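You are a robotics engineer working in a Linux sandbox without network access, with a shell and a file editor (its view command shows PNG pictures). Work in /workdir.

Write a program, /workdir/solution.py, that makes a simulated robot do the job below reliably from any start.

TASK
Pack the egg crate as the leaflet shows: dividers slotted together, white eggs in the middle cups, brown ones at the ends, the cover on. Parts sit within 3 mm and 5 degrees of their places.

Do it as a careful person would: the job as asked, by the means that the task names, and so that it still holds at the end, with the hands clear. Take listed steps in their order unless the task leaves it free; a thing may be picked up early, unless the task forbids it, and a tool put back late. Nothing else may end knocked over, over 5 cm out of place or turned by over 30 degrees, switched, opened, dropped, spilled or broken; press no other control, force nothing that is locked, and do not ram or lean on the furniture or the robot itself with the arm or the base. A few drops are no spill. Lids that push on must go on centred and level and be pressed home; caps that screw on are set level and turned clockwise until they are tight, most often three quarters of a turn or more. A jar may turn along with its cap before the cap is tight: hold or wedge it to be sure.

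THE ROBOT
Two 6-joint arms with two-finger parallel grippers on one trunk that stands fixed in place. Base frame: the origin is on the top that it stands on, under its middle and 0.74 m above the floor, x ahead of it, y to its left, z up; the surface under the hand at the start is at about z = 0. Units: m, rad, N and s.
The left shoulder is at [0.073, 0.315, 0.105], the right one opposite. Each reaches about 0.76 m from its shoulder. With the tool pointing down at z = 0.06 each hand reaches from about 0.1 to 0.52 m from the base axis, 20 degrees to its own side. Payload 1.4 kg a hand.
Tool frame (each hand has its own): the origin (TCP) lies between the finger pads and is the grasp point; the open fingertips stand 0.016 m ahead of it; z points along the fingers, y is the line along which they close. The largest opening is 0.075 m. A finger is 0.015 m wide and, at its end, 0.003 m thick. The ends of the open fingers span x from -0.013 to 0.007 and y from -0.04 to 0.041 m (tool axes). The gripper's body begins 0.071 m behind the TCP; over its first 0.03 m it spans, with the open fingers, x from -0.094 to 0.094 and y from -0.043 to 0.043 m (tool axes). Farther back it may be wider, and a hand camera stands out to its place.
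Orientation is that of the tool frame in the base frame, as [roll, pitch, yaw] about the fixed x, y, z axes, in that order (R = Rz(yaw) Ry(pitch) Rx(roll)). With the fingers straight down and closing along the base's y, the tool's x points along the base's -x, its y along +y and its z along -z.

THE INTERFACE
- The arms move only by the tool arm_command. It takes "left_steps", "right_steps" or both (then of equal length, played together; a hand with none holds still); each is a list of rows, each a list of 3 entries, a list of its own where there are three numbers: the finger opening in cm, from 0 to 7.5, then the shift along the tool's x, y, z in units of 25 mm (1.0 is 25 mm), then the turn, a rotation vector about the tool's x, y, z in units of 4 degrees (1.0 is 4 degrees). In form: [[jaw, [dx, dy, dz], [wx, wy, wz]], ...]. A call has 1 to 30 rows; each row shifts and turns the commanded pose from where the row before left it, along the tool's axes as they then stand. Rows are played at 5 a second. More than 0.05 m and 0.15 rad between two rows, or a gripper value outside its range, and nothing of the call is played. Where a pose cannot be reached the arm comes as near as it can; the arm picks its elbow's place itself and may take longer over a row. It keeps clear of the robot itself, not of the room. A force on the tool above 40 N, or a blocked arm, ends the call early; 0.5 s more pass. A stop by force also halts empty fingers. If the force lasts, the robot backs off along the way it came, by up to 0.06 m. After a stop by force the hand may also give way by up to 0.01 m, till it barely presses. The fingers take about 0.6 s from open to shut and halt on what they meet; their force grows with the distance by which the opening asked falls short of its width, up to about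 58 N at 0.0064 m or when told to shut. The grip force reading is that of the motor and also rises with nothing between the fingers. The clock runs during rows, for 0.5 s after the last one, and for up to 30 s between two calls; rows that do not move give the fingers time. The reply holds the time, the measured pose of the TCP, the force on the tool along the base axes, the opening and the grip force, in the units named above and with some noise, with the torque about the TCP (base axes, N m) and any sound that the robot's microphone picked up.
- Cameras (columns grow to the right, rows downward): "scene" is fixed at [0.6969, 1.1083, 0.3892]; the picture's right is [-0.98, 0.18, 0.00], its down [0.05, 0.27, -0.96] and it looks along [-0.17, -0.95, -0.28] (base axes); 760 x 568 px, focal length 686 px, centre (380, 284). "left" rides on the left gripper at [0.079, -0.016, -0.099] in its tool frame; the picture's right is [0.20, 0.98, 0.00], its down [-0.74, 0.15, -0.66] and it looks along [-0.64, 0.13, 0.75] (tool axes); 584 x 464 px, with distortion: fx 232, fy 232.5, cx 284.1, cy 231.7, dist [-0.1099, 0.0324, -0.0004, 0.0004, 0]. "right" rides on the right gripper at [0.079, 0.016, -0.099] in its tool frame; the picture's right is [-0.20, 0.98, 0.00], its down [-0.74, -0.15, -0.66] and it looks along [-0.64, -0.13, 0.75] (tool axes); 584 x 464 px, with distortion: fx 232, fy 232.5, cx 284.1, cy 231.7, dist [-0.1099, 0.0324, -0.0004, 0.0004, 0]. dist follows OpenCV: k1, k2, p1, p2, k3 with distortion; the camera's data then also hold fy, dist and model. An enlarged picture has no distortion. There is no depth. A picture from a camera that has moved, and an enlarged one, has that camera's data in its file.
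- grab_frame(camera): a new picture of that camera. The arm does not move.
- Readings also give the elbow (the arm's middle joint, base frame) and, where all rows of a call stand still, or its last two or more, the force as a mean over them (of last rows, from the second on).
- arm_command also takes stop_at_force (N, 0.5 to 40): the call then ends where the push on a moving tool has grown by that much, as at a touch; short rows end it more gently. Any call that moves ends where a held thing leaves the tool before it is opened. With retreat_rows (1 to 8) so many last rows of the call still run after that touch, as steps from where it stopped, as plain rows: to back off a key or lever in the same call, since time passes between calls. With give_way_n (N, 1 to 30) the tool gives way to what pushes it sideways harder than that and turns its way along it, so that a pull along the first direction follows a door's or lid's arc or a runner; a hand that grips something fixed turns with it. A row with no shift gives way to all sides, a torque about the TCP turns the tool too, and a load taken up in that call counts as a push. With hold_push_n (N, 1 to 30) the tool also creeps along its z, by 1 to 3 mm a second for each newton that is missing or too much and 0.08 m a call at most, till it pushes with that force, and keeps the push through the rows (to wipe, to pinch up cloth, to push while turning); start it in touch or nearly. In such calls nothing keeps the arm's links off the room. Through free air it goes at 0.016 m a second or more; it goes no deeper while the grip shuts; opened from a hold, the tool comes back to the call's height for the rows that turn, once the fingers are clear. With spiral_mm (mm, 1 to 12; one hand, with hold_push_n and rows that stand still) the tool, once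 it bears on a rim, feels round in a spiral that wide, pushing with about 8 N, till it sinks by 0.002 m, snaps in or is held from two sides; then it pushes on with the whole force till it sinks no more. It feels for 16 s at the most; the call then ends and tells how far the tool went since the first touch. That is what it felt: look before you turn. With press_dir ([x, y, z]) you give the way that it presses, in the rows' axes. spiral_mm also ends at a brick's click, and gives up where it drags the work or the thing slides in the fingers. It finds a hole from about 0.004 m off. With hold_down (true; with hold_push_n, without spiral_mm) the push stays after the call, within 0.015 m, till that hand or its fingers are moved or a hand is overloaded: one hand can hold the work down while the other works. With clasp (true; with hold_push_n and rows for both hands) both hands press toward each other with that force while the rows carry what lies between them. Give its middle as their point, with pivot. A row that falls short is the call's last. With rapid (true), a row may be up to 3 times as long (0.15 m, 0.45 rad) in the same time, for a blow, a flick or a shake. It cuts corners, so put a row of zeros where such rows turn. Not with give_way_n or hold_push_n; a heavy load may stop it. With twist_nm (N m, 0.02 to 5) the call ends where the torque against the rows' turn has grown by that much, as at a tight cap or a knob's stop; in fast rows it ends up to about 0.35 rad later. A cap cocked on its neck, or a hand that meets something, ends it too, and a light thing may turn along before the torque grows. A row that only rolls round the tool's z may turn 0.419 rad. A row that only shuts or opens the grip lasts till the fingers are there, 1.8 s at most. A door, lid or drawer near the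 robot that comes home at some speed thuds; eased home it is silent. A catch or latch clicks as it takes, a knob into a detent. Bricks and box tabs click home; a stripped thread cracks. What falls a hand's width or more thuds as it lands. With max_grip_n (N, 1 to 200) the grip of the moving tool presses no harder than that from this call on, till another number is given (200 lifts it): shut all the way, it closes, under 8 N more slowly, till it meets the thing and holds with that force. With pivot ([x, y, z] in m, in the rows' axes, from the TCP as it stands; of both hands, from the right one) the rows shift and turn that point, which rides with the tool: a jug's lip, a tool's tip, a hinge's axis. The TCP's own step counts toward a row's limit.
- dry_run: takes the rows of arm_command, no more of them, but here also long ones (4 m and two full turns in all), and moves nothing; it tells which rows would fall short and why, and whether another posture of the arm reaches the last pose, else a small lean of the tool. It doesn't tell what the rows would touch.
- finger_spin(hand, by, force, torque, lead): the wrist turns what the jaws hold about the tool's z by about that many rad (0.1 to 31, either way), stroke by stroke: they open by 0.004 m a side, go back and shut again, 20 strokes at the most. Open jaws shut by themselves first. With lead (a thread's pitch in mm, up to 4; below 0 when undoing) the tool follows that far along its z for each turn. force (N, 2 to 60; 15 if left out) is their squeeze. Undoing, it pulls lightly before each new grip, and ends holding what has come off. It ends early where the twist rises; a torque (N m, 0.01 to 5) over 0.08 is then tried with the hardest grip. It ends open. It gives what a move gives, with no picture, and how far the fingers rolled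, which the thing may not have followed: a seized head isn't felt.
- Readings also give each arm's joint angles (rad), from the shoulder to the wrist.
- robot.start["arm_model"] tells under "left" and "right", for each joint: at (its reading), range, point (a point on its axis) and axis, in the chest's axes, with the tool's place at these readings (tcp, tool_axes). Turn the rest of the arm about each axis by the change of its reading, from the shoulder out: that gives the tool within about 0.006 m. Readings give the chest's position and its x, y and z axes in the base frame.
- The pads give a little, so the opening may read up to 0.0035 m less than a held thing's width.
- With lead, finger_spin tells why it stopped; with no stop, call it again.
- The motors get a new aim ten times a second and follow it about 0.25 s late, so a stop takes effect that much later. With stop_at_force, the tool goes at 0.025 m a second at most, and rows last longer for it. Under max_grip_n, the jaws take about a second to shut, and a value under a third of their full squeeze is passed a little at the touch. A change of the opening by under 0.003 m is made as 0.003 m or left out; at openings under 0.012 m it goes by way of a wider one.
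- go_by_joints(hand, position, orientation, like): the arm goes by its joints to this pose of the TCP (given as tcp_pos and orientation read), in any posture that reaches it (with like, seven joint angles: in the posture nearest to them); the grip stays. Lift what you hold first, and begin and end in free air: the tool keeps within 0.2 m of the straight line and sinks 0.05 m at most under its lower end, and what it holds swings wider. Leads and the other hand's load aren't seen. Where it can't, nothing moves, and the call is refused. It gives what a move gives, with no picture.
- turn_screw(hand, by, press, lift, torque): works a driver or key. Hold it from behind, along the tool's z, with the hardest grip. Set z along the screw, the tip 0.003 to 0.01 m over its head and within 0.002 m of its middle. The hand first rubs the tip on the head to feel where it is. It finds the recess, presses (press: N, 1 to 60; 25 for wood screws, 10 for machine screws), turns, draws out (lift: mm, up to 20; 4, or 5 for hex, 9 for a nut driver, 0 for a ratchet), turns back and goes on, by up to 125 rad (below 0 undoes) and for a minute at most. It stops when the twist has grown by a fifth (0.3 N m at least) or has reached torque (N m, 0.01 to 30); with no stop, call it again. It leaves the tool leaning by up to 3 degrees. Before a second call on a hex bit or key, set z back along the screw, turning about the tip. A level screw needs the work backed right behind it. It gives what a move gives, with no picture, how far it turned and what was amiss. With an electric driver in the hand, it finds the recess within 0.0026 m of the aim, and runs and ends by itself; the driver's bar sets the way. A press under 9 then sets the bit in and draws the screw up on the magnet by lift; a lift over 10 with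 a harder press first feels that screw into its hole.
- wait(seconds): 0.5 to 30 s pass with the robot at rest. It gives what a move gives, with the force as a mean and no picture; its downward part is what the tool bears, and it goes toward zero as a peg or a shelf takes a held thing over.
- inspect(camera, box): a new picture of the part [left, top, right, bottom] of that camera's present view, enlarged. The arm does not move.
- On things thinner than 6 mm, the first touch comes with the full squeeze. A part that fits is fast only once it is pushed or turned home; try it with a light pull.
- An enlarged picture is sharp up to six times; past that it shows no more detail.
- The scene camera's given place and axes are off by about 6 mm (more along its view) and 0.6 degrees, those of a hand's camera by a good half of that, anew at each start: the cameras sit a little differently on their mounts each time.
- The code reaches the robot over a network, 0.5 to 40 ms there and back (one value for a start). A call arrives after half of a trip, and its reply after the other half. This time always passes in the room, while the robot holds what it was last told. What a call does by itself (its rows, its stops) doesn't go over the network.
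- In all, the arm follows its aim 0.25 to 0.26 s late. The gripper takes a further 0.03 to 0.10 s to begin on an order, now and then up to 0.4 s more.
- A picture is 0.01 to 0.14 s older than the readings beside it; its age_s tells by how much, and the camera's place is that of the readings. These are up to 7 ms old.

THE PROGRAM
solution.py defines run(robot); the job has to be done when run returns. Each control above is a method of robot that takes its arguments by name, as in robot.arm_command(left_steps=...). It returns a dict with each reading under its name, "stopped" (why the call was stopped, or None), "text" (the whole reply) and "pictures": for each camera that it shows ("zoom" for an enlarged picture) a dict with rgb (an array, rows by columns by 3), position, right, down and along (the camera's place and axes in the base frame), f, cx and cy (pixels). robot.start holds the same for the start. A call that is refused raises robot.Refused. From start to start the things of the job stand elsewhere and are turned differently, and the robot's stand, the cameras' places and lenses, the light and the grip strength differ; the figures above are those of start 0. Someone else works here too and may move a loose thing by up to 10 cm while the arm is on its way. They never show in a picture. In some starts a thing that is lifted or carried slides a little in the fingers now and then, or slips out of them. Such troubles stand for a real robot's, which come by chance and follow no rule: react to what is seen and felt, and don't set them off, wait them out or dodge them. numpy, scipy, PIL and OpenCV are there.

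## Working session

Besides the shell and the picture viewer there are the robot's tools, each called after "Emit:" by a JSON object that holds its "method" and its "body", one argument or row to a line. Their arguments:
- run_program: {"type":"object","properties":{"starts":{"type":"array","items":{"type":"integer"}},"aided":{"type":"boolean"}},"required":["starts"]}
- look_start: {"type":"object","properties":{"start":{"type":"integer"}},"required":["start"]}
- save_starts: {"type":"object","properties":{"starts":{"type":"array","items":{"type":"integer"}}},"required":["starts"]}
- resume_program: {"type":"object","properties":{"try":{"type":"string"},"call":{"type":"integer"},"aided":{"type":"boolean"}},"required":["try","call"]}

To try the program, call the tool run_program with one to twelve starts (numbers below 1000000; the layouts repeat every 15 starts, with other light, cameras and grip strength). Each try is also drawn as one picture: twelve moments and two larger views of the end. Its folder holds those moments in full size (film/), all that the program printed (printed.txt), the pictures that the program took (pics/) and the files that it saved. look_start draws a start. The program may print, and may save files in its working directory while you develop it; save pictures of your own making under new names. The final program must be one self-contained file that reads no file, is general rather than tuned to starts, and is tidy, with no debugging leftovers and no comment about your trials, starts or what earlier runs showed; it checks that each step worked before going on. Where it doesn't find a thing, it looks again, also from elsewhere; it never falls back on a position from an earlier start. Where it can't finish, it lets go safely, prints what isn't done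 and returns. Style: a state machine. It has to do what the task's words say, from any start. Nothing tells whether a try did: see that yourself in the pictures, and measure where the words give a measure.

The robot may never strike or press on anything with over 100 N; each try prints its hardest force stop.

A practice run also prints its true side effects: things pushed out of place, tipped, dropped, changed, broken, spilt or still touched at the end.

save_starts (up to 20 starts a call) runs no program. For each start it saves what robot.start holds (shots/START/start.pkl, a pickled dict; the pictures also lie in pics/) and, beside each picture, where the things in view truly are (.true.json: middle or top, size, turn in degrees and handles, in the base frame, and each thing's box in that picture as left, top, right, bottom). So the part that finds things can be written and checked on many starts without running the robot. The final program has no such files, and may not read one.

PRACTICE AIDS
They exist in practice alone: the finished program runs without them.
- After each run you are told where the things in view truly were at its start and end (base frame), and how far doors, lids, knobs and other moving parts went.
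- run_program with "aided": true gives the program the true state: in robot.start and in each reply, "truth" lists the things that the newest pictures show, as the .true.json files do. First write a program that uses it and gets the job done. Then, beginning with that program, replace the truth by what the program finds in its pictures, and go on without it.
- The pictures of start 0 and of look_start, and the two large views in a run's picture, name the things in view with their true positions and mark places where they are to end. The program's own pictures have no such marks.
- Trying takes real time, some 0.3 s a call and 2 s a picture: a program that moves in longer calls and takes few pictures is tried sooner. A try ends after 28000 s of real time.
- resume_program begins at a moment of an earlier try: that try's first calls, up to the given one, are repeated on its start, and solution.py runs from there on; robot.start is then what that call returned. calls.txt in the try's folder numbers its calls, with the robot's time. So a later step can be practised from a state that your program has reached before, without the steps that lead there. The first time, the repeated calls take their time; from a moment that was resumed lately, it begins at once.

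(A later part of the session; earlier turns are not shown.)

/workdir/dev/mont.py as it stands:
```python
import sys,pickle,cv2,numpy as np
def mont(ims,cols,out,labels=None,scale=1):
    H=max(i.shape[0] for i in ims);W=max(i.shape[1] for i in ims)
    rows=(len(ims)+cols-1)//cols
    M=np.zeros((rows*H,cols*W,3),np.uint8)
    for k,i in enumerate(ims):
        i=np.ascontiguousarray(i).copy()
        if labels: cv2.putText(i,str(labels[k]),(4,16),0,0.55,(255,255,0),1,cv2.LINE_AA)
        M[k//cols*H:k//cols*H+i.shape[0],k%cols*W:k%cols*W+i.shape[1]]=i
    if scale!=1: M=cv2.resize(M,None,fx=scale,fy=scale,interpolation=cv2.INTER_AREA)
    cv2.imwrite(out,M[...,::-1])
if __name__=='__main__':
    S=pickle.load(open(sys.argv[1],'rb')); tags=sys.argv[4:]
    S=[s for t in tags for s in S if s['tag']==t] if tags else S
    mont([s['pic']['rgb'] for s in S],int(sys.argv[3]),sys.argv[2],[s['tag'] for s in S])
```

View /tmp/a.png

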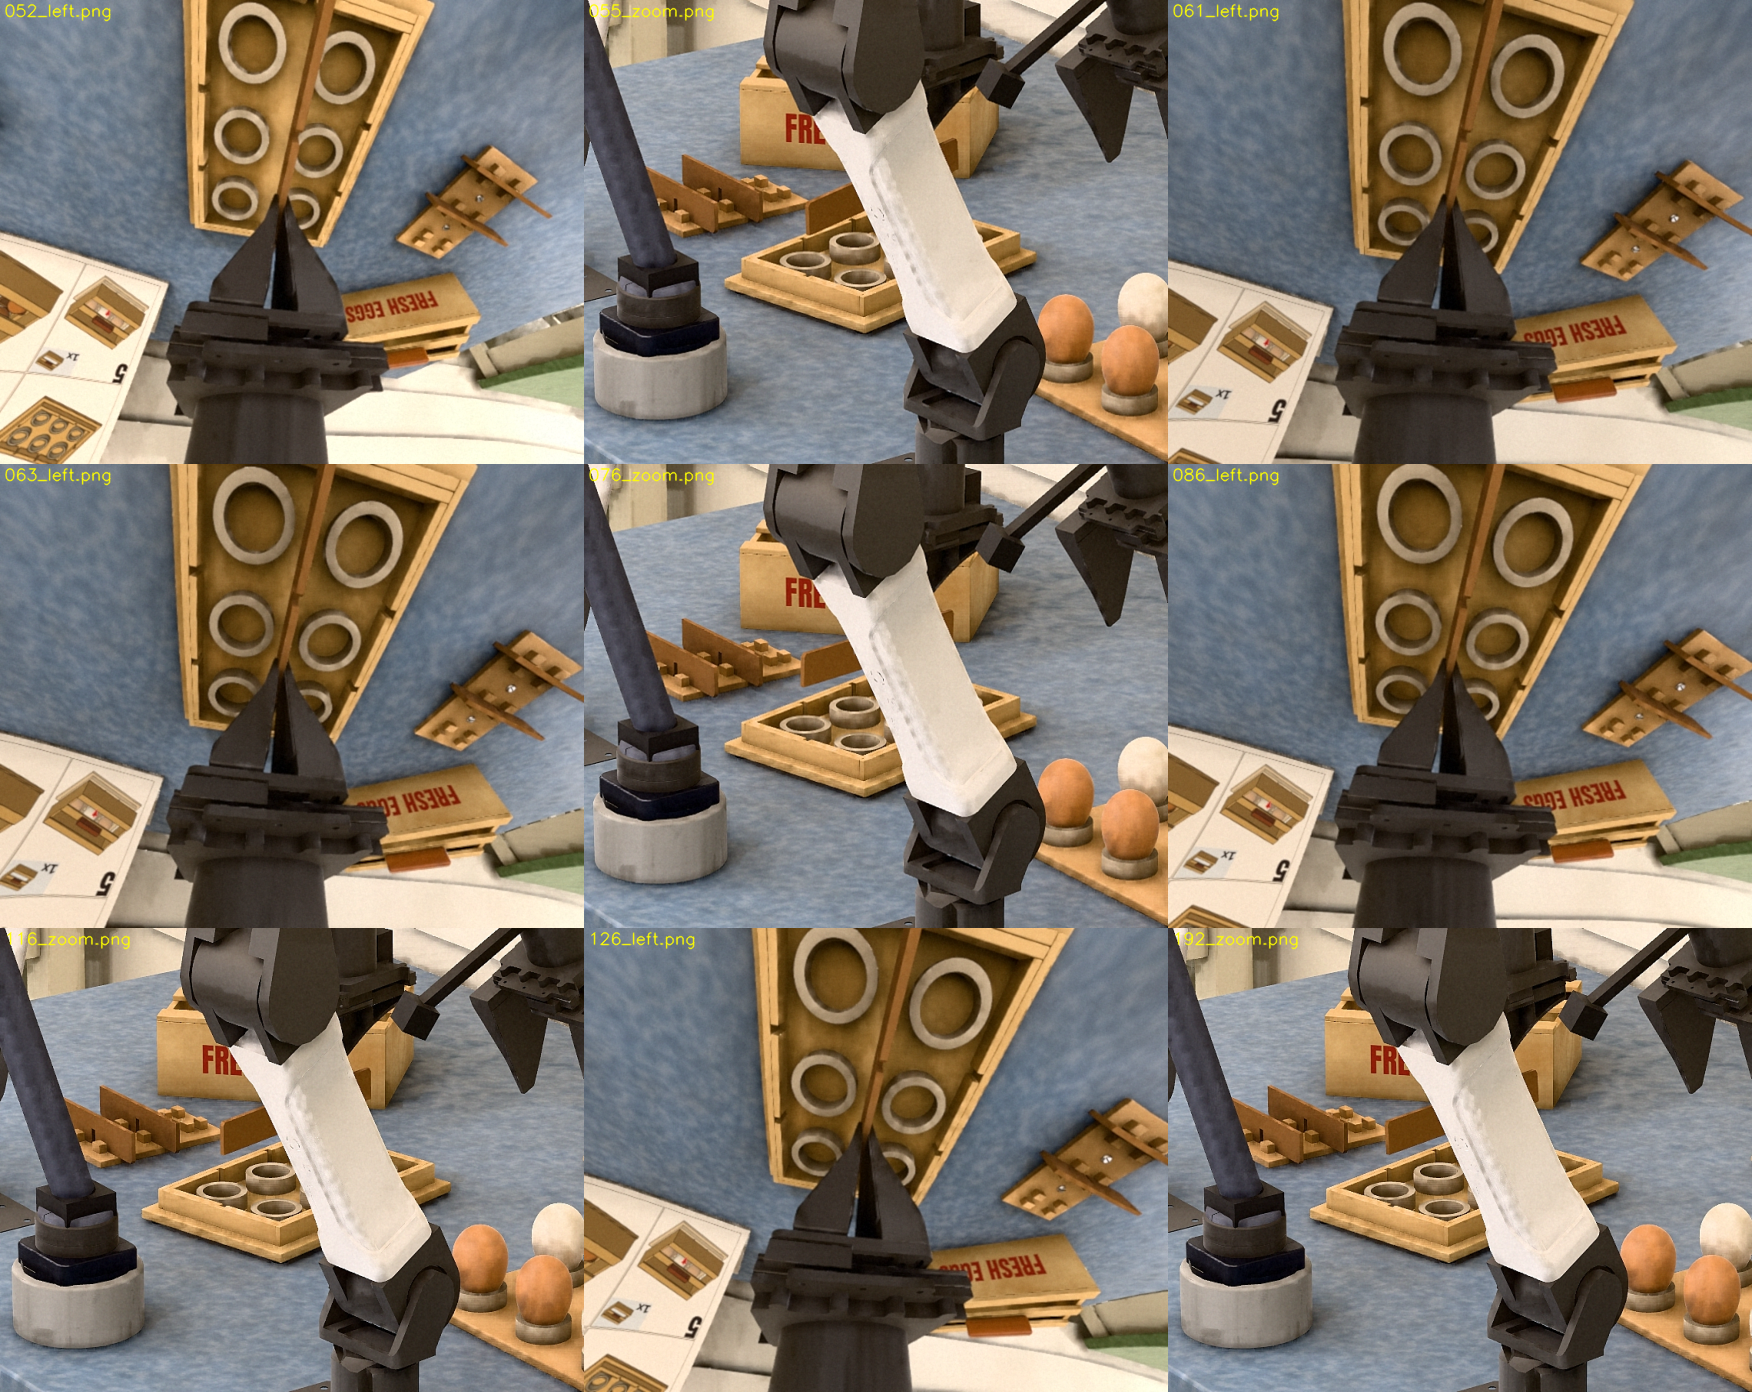

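```bash
cd /workdir; grep -E "refined" runs/080_start108/log.txt | cut -c1-140 | tail -27; python3 - <<'E'
import sys,cv2
sys.path.insert(0,'/workdir/dev')
from mont import mont
import glob
fs=[f'/workdir/runs/080_start108/v0{n}.jpg' for n in (18,19,20)]+[glob.glob(f'/workdir/runs/078_start108/pics/{n}_*.png')[0] for n in (245,251,260)]
mont([cv2.resize(cv2.imread(f)[...,::-1],(584,464)) for f in fs],3,'/tmp/a.png',[f[-13:] for f in fs])
E
```

```text
     refined v18 right brown at [  34.3  -157.04   24.1 ] s0.05 n2 axis [ 0.06 -0.04  1.  ]
     refined v18 right brown at [  32.65 -159.35   20.1 ] s1.00 n64 axis [0.71 0.6  0.37]
     refined v18 right brown at [  32.61 -159.53   20.56] s1.00 n64 axis [0.7  0.59 0.39]
     refined v18 right brown at [  32.86 -159.72   22.17] s1.00 n64 axis [ 0.71  0.71 -0.01]
     refined v18 right brown at [  35.75 -154.66   27.08] s0.09 n6 axis [-0.75  0.65  0.09]
     refined v18 right brown at [  34.11 -159.63   19.95] s0.25 n14 axis [-0.81 -0.57  0.11]
     refined v18 right brown at [  33.11 -161.12   29.97] s0.30 n17 axis [-0.61 -0.77  0.21]
     refined v18 right brown at [  32.7  -158.91   22.58] s0.31 n17 axis [-0.45 -0.88  0.13]
     refined v18 right brown at [  35.5  -153.95   22.75] s0.08 n5 axis [ 0.82 -0.54  0.18]
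     refined v19 left brown at [  38.61 -153.42   23.  ] s0.42 n27 axis [-0.12  0.17  0.98]
     refined v19 left brown at [  34.33 -158.11   21.74] s1.00 n64 axis [0.72 0.68 0.12]
     refined v19 left brown at [  34.25 -158.25   21.55] s1.00 n64 axis [0.72 0.68 0.12]
     refined v19 left brown at [  35.09 -156.43   23.55] s0.92 n59 axis [0.71 0.69 0.13]
     refined v19 left brown at [  37.66 -159.91   20.25] s0.16 n10 axis [-0.46  0.82  0.34]
     refined v19 left brown at [  35.91 -161.52   16.13] s0.39 n25 axis [-0.56  0.35  0.75]
     refined v19 left brown at [  39.32 -152.75   23.68] s1.00 n38 axis [-0.56 -0.71 -0.44]
     refined v19 left brown at [  36.46 -155.67   24.52] s0.14 n9 axis [-0.02 -1.    0.03]
     refined v19 left brown at [  39.4  -151.37   24.57] s0.12 n8 axis [ 0.63 -0.75  0.21]
     refined v20 left brown at [  31.31 -162.63   14.71] s0.22 n14 axis [-0.06  0.11  0.99]
     refined v20 left brown at [  34.49 -160.89   20.65] s0.86 n55 axis [0.73 0.68 0.11]
     refined v20 left brown at [  34.5  -160.83   20.65] s0.89 n57 axis [0.73 0.67 0.1 ]
     refined v20 left brown at [  34.5  -160.85   20.65] s0.86 n55 axis [0.73 0.68 0.1 ]
     refined v20 left brown at [  32.09 -164.65   16.61] s0.12 n8 axis [-0.3   0.84  0.45]
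     refined v20 left brown at [  38.31 -156.73   21.48] s0.17 n11 axis [-0.25  0.49  0.83]
     refined v20 left brown at [  42.56 -154.78   24.3 ] s0.92 n23 axis [-0.63 -0.72 -0.3 ]
     refined v20 left brown at [  34.01 -158.19   19.83] s0.16 n10 axis [-0.05 -1.   -0.04]
     refined v20 left brown at [  37.95 -157.04   20.54] s0.72 n46 axis [0.72 0.2  0.66]
```

View /tmp/a.png

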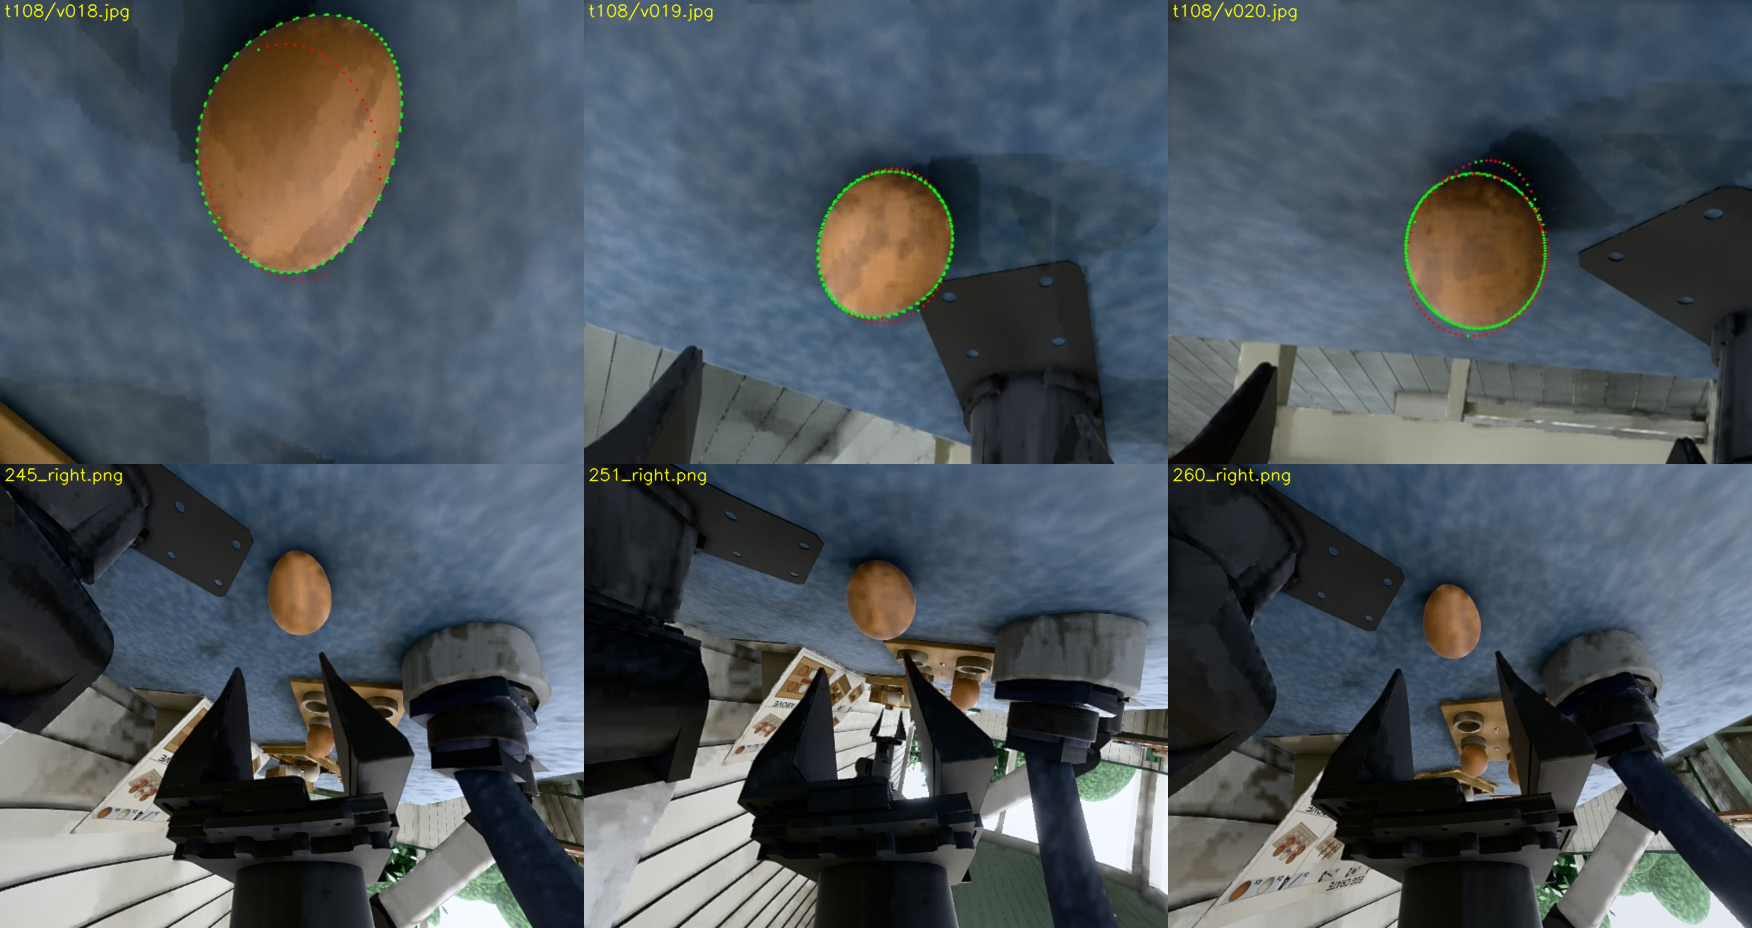

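```bash
cd /workdir && md5sum solution.py bak/sol_075.py && wc -l solution.py && ls src && ls runs 2>/dev/null | tail -5
```

```text
43d338f0601d119a25100aad9794811a  solution.py
43d338f0601d119a25100aad9794811a  bak/sol_075.py
2635 solution.py
01_geom.py
02_shape.py
03_view.py
04_parts.py
05_robot.py
06_map.py
07_arm.py
08_world.py
09_find.py
10_survey.py
11_plan.py
12_scout.py
13_hands.py
14_job.py
078_start113
078_start115
078_start125
079_start108
080_start108
```

```bash
cd /workdir && ls runs | grep -E "start(3|18|33|48|63|78|93|108)$"; ls runs/079_start108 runs/080_start108; head -c 1500 runs/080_start108/printed.txt; echo; head -c 1500 runs/079_start108/printed.txt; ls shots | tr '\n' ' '
```

```text
017_start3
020_start3
021_start3
022_start3
027_start3
028_start3
029_start3
031_start3
046_start33
047_start33
048_start33
049_start33
050_start33
052_start33
053_start33
054_start48
070_start78
071_start93
078_start108
079_start108
080_start108
runs/079_start108:
calls.txt
cases.pkl
film
film.png
log.txt
obs.pkl
pics
printed.txt
solution.py
v001.jpg
v002.jpg
v003.jpg
v004.jpg
v005.jpg
v006.jpg
v007.jpg
v008.jpg

runs/080_start108:
calls.txt
cases.pkl
film
film.png
log.txt
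obs.pkl
pics
printed.txt
solution.py
v001.jpg
v002.jpg
v003.jpg
v004.jpg
v005.jpg
v006.jpg
v007.jpg
v008.jpg
v009.jpg
v010.jpg
v011.jpg
v012.jpg
v013.jpg
v014.jpg
v015.jpg
v016.jpg
v017.jpg
v018.jpg
v019.jpg
v020.jpg

Traceback (most recent call last):
  File "solution.py", line 2673, in run
    try: body(Spy(robot))
         ~~~~^^^^^^^^^^^^
  File "solution.py", line 2756, in _body
    J.search()
    ~~~~~~~~^^
  File "solution.py", line 2498, in search
    self.survey.take_in(view)
    ~~~~~~~~~~~~~~~~~~~^^^^^^
  File "solution.py", line 1580, in take_in
    world.observe(view, view.camera.arm)
    ~~~~~~~~~~~~~^^^^^^^^^^^^^^^^^^^^^^^
  File "solution.py", line 1371, in observe
    fit = self.search(view, frame)
  File "solution.py", line 2706, in _search2
    if SAVE[0] and frame.name in SAVE: CASES.append(dict(n=view.n,cam=view.camera.name,pic=view.picture,VT=view.T.copy(),name=frame.name,body=b,fit=fit.T,s=fit.support,doubt=self.chart.doubt(frame,view.camera)+extra,others=self.occluders(view,frame),held=getattr(frame,'holder',None) in self.arms,truth=getattr(view,'truth',None)))
       ~~~~^^^
IndexError: list index out of range
0 1 10 11 12 13 14 15 16 17 18 19 2 21 22 23 24 25 26 27 28 29 3 4 5 6 7 8 9 
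```

```bash
cd /workdir && cat src/11_plan.py
```

```text
# ---------------------------------------------------------------- choosing holds

class Handling:
    """One way to take a kind of thing. `holds` are tool poses in its frame, each with a cost; `turns` are
    the turns that leave the thing looking the same, and `leans` the angles in degrees at which it may be set down.
    In mm are given: its `width` between the fingers, their `opening` before the grip and at its `release`,
    the `lift` that frees it and the `least` room for the hand."""

    def __init__(self, holds, width, opening, release, lift, least=1, turns=2, leans=(0,), force=200):
        self.holds, self.costs = np.array([T for T, _ in holds]), np.array([cost for _, cost in holds])
        self.turns = np.array([flat(0, 0, 2 * math.pi * k / turns) for k in range(turns)])
        self.width, self.opening, self.release, self.lift, self.least = mm(width, opening, release, lift, least)
        self.leans, self.force = leans, force

    def lift_for(self, place):
        return 85 * MM if place.kind == "cover" else self.lift


def pinch(tip, R):
    """The tool pose with these axes whose fingertips reach down to this point."""
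    return pose(R, tip - R[:, 2] * TIP + Z * 6 * MM * abs(R[2, 0]))


def cradle(point, R):
    """The tool pose with these axes that has this point between the middles of its pads."""
    return pose(R, point - R @ mm(-3.5, 0, 8))


def egg_holds(cost):
    """Across the widest part of the shell, from above to well below it."""
    return [(cradle(mm(0, 0, 3.5), down(0, tilt)), cost) for tilt in np.arange(-90, 131, 10) * DEG]


def tilts(low, high):
    return np.arange(low, high + 1, 5) * DEG


BY_EDGE = Handling([(pinch(mm(x, 0, 13), down(0, tilt)), abs(x) / 125)
                    for tilt in tilts(-15, 45) for x in (0, -8, 8, -15, 15)],
                   width=4, opening=34, release=12, lift=55)
EGG_WAYS = dict(lift=55, turns=24, force=14)
CUP_LEANS = (0, 15, -15, 30, -30, 45, -45)
BY_SHELL = Handling(egg_holds(0), width=43, opening=60, release=52, leans=CUP_LEANS, **EGG_WAYS)
BY_SHELL_TIGHTLY = Handling(egg_holds(1), width=43, opening=50, release=50, least=-4, leans=CUP_LEANS, **EGG_WAYS)
# A lying egg that has no room beside it is taken lengthwise and laid in a cup.
BY_TIPS = Handling([(cradle(np.zeros(3), np.column_stack([Y, s * Z, s * X])), 2) for s in (1, -1)],
                   width=57, opening=70, release=68, least=-3, leans=(84, -84), **EGG_WAYS)
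BY_HANDLE = Handling([(pinch(mm(x, 0, 77), down(0, tilt)), abs(x) / 40)
                      for tilt in tilts(-20, 35) for x in (0, 8, -8)],
                     width=16, opening=44, release=40, lift=45)
BY_HANDLE_FROM_AFAR = Handling([(pinch(mm(x, 0, 78), down(0, tilt)), abs(x) / 40)
                                for tilt in tilts(0, 70) for x in (0, -8, -20)],
                               width=16, opening=44, release=40, lift=45)
BY_SLAT = Handling([(pinch(mm(x, 0, 58), down(0, tilt)), 0.6 + abs(x) / 60)
                    for tilt in tilts(0, 65) for x in (-50, -62, -74)],
                   width=26, opening=48, release=44, lift=40, least=3)
BY_END = Handling([(pinch(mm(x, y, 50), down(math.pi / 2, tilt)), 1.5)
                   for tilt in tilts(0, 55) for x in (-101.5, 101.5) for y in (-34, -28, -22, 30, 38)],
                  width=6, opening=30, release=26, lift=40, least=3)
BY_SIDE = Handling([(pinch(mm(x, y, 56), down(0, tilt)), 1.8 + abs(x) / 100)
                    for tilt in tilts(0, 65) for x in (0, -25, -50) for y in (-63.5, 63.5)],
                   width=22, opening=44, release=40, lift=40, least=3)
# The first ways bring a thing to its goal; the others will do to bring it nearer.
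HANDLINGS = {"long": [BY_EDGE], "short": [BY_EDGE],
             "white": [BY_SHELL, BY_SHELL_TIGHTLY, BY_TIPS], "brown": [BY_SHELL, BY_SHELL_TIGHTLY, BY_TIPS],
             "cover": [BY_HANDLE, BY_HANDLE_FROM_AFAR, BY_SLAT, BY_END, BY_SIDE]}
# Points in the cover's top and just over it, by which the fingertips may draw it along.
GAPS = mm(*itertools.product(range(-80, 81, 20), (-18, 18, -24, 24, -32, 32), (59, 62, 65)))
SLATS = mm(*itertools.product(range(-90, 91, 15), (-64, -58, 58, 64), [77]), (-90, 0, 77), (90, 0, 77))
# Drawn by its top, the cover bears on the table about this far ahead of the fingertips.
TIPPING_LEVER, PRESS_DEPTH = 40 * MM, 8 * MM
# Under this cost no other way is looked for.
EASY = 2.2


def leant(lean):
    """The pose on its place of a thing that leans by so many degrees."""
    return leaning(turn(Y * lean * DEG))


class Plan:
    """Which arm takes which thing by which hold, and in which place and pose it leaves it."""

    def __init__(self, cost, arm, thing, handling, hold, place, rest):
        self.cost, self.arm, self.thing, self.handling, self.hold = cost, arm, thing, handling, hold
        self.origin, self.place, self.rest = thing.T, place, rest


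def cheapest(plans):
    return min((plan for plan in plans if plan and np.isfinite(plan.cost)), key=lambda plan: plan.cost, default=None)


def likeness(tools, others, scale):
    """For each tool pose, about how many of the others lie within this scale of it."""
    miss = (tools[:, None] - np.reshape(others, (-1, 4, 4))) * (0.2, 0.2, 0.2, 1)
    return np.exp(-(miss ** 2).sum((2, 3)) / scale ** 2).sum(1)


class Planner:
    """Rates tool poses by the room that the joints and the hand have there."""

    def __init__(self, world):
        self.world, self.failed = world, []

    def rate(self, arm, tools, width, lift, bodies, least, enough=8 * MM, pivot=None):
        """The cost of coming down to each of these tool poses; infinite where it can't be done."""
        shape, tools = tools.shape[:-2], tools.reshape(-1, 4, 4)
        q = arm.joints(tools)
        cost, some = np.full(len(tools), np.inf), np.flatnonzero(slack(q) > 0.06)
        cost[some] = 2 * np.maximum(0, 0.45 - slack(q[some])) + 0.15 * np.abs(q[some, 4:]).sum(1)
        cost[some] += 3 * np.maximum(0, STRETCHED + 0.25 - q[some, 2])
        cost[some] += 0.6 * np.maximum(0, np.arccos(-tools[some, 2, 2].clip(-1, 1)) - 10 * DEG)
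        cost[some] += 0.4 * likeness(tools[some], self.failed, 60 * MM)
        cost[some] += np.interp(arm.own_room(tools[some], width), mm(40, 80), (2.5, 0))
        tight, bodies = np.zeros(len(tools)), [*bodies, PARKED[-arm.side]]
        for height in (0, 20 * MM, lift):
            if len(some):
                raised = arm.hovering(tools[some], height, pivot)
                clear = arm.clearance(raised, width, bodies, cap=enough + height / 2)
                tight[some] = np.maximum(tight[some], 1 - (clear - height / 4) / enough)
                cost[some] += 2 * likeness(raised, arm.refused, 50 * MM)
                fits = (clear > least) & (slack(arm.joints(raised)) > 0.03)
                cost[some[~fits]], some = np.inf, some[fits]
        if len(some):
            cost[some] -= 0.4 / MM * arm.clearance(tools[some], width, PLINTHS, cap=0.0, table=False)
        return (cost + tight).reshape(shape)

    def put_costs(self, arm, thing, handling, holds, place):
        """The cost of putting the thing in a place, for each of the holds and each of its turns."""
        tools, middle = place.T @ handling.turns @ holds[:, None], place.T[:3, 3]
        least, bodies = min(handling.least, 0.0) / 4 + 0.5 * MM, self.world.standing(thing)
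        cost = self.rate(arm, tools, handling.release, handling.lift_for(place), bodies, least, pivot=middle)
        return cost + np.linalg.norm(middle - shoulder(arm.side))

    def pick_costs(self, arm, thing, T, handling):
        """The cost of taking a thing at pose T, for each of the holds and each of its turns."""
        tools = T @ handling.turns @ handling.holds[:, None]
        bodies = self.world.standing(thing) + ([Body(thing.shape, T)] if thing is self.world.cover else [])
        askew = 4 * tools[..., 2, 1] ** 2
        return self.rate(arm, tools, handling.opening, handling.lift, bodies, handling.least) + askew

    def plan(self, thing, T, handlings, places, lean=np.eye(4)):
        """The cheapest way to take a thing from pose T to one of these places, each given with a cost."""
        plans = []
        for arm, handling in itertools.product(self.world.arms, handlings):
            pick = self.pick_costs(arm, thing, T, handling)
            some = np.flatnonzero(np.isfinite(pick).any(1))
            for place, extra in places if len(some) else ():
                put = self.put_costs(arm, thing, handling, lean @ handling.holds[some], place)
                total = handling.costs[some] + pick[some].min(1) + put.min(1) + extra
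                k = total.argmin()
                hold = handling.turns[pick[some[k]].argmin()] @ handling.holds[some[k]]
                rest = place.T @ handling.turns[put[k].argmin()] @ lean
                plans.append(Plan(total[k], arm, thing, handling, hold, place, rest))
        return cheapest(plans)

    def can_take(self, thing):
        return any(np.isfinite(self.pick_costs(arm, thing, thing.T, handling)).any()
                   for arm in self.world.arms for handling in HANDLINGS[thing.name])

    def direct(self, thing, goals, T=None):
        """A plan that takes a thing straight to one of its goals, or None."""
        for handling in HANDLINGS[thing.name][:2 if thing.name in EGGS else 1]:
            if plan := self.plan(thing, thing.T if T is None else T, [handling], goals):
                return plan

    def by_way_of(self, thing, rests, goals):
        """A plan that takes a thing to one of these rests from which it can go on to a goal, or None.
        Its cost is that of both moves."""
        plans, handlings = [], HANDLINGS[thing.name]
        for lean in dict.fromkeys(lean for handling in handlings for lean in handling.leans):
            able, left = [handling for handling in handlings if lean in handling.leans], rests
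            while plan := self.plan(thing, thing.T, able, left, leant(lean)):
                if onward := self.direct(thing, goals, plan.rest):
                    plan.cost += onward.cost + 0.5
                    plans.append(plan)
                    break
                left = [rest for rest in left if rest[0] is not plan.place]
        return cheapest(plans)

    def seat(self, arm, handling, places):
        """The best of these places for the load as it lies in the hand and the turn that it gets there, or None."""
        hold, options = inv(arm.load.offset), [(np.inf, None, None)]
        across = hold[:2, 0 if handling is BY_TIPS else 1]
        squared = flat(0, 0, math.atan2(*across) * (arm.load.name in EGGS))
        for n, lean in enumerate(map(leant, handling.leans)):
            for place, extra in places:
                costs = self.put_costs(arm, arm.load, handling, (lean @ squared @ hold)[None], place)[0]
                spin = handling.turns[costs.argmin()] @ lean @ squared
                options.append((costs.min() + extra + (n and 1.5 + n / 10), place, spin))
            cost, place, spin = min(options, key=lambda option: option[0])
            if cost < EASY:
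                break
        return (place, spin) if np.isfinite(cost) else None

    # ---- the cover, where it stands too far away

    def table_spots(self, views, count=40):
        """Places for the cover, each with a cost, that show as bare table and are in easy reach."""
        world, cover = self.world, self.world.cover
        grid = np.array([[(x, y, 0.0) for y in np.arange(-0.9, 1.1, 0.01)] for x in np.arange(0.1, 1.0, 0.01)])
        bare, bodies = np.zeros(grid.shape[:2], bool), world.standing(cover)
        for view in views:
            bare |= Tones(view, world.occluders(view)).bare(grid)
        bare = cv2.morphologyEx(bare.astype(np.uint8), cv2.MORPH_CLOSE, np.ones((3, 3))) > 0
        bare |= np.all(np.abs(apply(inv(cover.T), grid)) < mm(125, 95, 50), axis=-1) & (not cover.fallen)
        for body in bodies:
            bare &= body.distance(grid + Z * 4 * MM, 30 * MM) > 25 * MM
        middles = grid[::3, ::3][bare[::3, ::3]]
        spots = np.reshape([flat(x, y, yaw) for x, y, _ in middles for yaw in np.arange(12) * 15 * DEG], (-1, 4, 4))
        outline = np.array([(x, y, 0, 1) for x in np.linspace(-0.105, 0.105, 9) for y in np.linspace(-0.075, 0.075, 7)])
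        cells = np.round(((spots @ outline.T)[:, :2].swapaxes(1, 2) - grid[0, 0, :2]) / 0.01).astype(int)
        cells = np.clip(cells + 1, 0, bare.shape)
        spots = spots[np.pad(bare[:-1, :-1], 1)[cells[..., 0], cells[..., 1]].all(1)]
        tools = spots[:, None] @ BY_HANDLE.turns @ pinch(mm(0, 0, 115), down(0, 15 * DEG))
        ease = np.max([slack(arm.joints(tools)).max(1) for arm in world.arms], axis=0)
        costs = np.linalg.norm(spots[:, :3, 3] - cover.at, axis=1) + 3 * np.maximum(0, 0.4 - ease)
        chosen = []
        for k in np.argsort(costs):
            apart = (distance_between(spots[k], spots[i]) > 70 * MM for i in chosen)
            if ease[k] > 0.15 and len(chosen) < count and all(apart):
                chosen.append(k)
        return [(Place(Table, "spot", spots[k]), costs[k]) for k in chosen]

    def pulls(self, arm, tips, costs, facing, toward, must_catch):
        """Ways to set the shut fingers, which point against `facing`, on one of these points of the cover and
        to draw it `toward` the robot; each as its cost, the arm, the tool's pose on the cover and the pull."""
        cover, bodies = self.world.cover, self.world.standing(self.world.cover)
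        outline = apply(cover.T, cover.shape.points[cover.shape.points[:, 2] < 10 * MM])
        ways = [(tilt, roll) for tilt in tilts(20, 70 if must_catch else 75) for roll in degrees(0, -90, 90)]
        axes = [down(math.atan2(-facing[1], -facing[0]), tilt) @ turn(Z * roll) for tilt, roll in ways]
        tools = np.array([[pose(R, tip - R[:, 2] * TIP) for R in axes] for tip in tips])
        cost = self.rate(arm, tools, 0.0, 40 * MM, bodies + [cover.body()], 0.0, enough=4 * MM)
        cost += costs[:, None] + [tilt + 0.1 * abs(roll) for tilt, roll in ways]
        tools, cost = tools[np.isfinite(cost)], cost[np.isfinite(cost)]
        if must_catch and len(tools):
            cost[arm.clearance(pose(p=toward * 18 * MM) @ tools, 0.0, [cover.body()]) >= 0] = np.inf
        for length in mm(30, 50, 70) if len(tools) else ():
            if min(body.distance(outline + toward * length, 30 * MM).min() for body in bodies) < 12 * MM:
                break
            total = cost + self.rate(arm, pose(p=toward * length) @ tools, 0.0, 40 * MM, bodies, 6 * MM)
            if np.isfinite(total.min()):
                gain = length * toward @ facing
                yield total.min() - 15 * gain, arm, inv(cover.T) @ tools[total.argmin()], toward * length

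    def hooks(self, arm):
        """Pulls with the fingertips in a gap of the cover's top."""
        cover = self.world.cover
        tips = apply(cover.T, GAPS)
        for aside in degrees(0, 20, -20):
            toward = unit(turn(Z * aside) @ (shoulder(arm.side) - cover.at) * (1, 1, 0))
            costs = 8 * np.abs(np.cross(tips - cover.at, toward)[:, 2]) + 120 * tips[:, 2] + abs(aside)
            yield from self.pulls(arm, tips, costs, toward, toward, must_catch=True)

    def presses(self, arm):
        """Pulls with the fingertips pressed on a slat. These go slantwise where the cover would tip otherwise."""
        cover = self.world.cover
        facing = unit((shoulder(arm.side) - cover.at) * (1, 1, 0))
        for aside in degrees(0, 25, -25, 45, -45, 60, -60, 70, -70):
            toward = turn(Z * aside) @ facing
            bearing = SLATS + toward @ cover.T[:3, :3] * TIPPING_LEVER
            tips = apply(cover.T, SLATS[np.all(np.abs(bearing) < cover.shape.corners.max(0), axis=1)])
            costs = 8 * np.abs(np.cross(tips - cover.at, toward)[:, 2]) + 2 * abs(aside)
            for cost, _, tool, pull in self.pulls(arm, tips, costs, facing, toward, must_catch=False):
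                yield cost, arm, shifted(tool, -Z * PRESS_DEPTH), pull

    def pull(self):
        """An arm, its tool's pose on the cover and a pull that draws the cover nearer."""
        for ways in (self.hooks, self.presses):
            if options := [option for arm in self.world.arms for option in ways(arm)]:
                return min(options, key=lambda option: option[0])[1:]
        raise Setback("the cover is out of reach")
```

Emit:
{"method": "save_starts", "body": {
  "starts": [33,48,63,78,93,108,138,153]
}}

```text
shots/33: start.pkl, pics/000_scene.true.json, pics/000_right.true.json, pics/000_left.true.json
shots/48: start.pkl, pics/000_scene.true.json, pics/000_right.true.json, pics/000_left.true.json
shots/63: start.pkl, pics/000_scene.true.json, pics/000_right.true.json, pics/000_left.true.json
shots/78: start.pkl, pics/000_scene.true.json, pics/000_right.true.json, pics/000_left.true.json
shots/93: start.pkl, pics/000_scene.true.json, pics/000_right.true.json, pics/000_left.true.json
shots/108: start.pkl, pics/000_scene.true.json, pics/000_right.true.json, pics/000_left.true.json
shots/138: start.pkl, pics/000_scene.true.json, pics/000_right.true.json, pics/000_left.true.json
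shots/153: start.pkl, pics/000_scene.true.json, pics/000_right.true.json, pics/000_left.true.json
```

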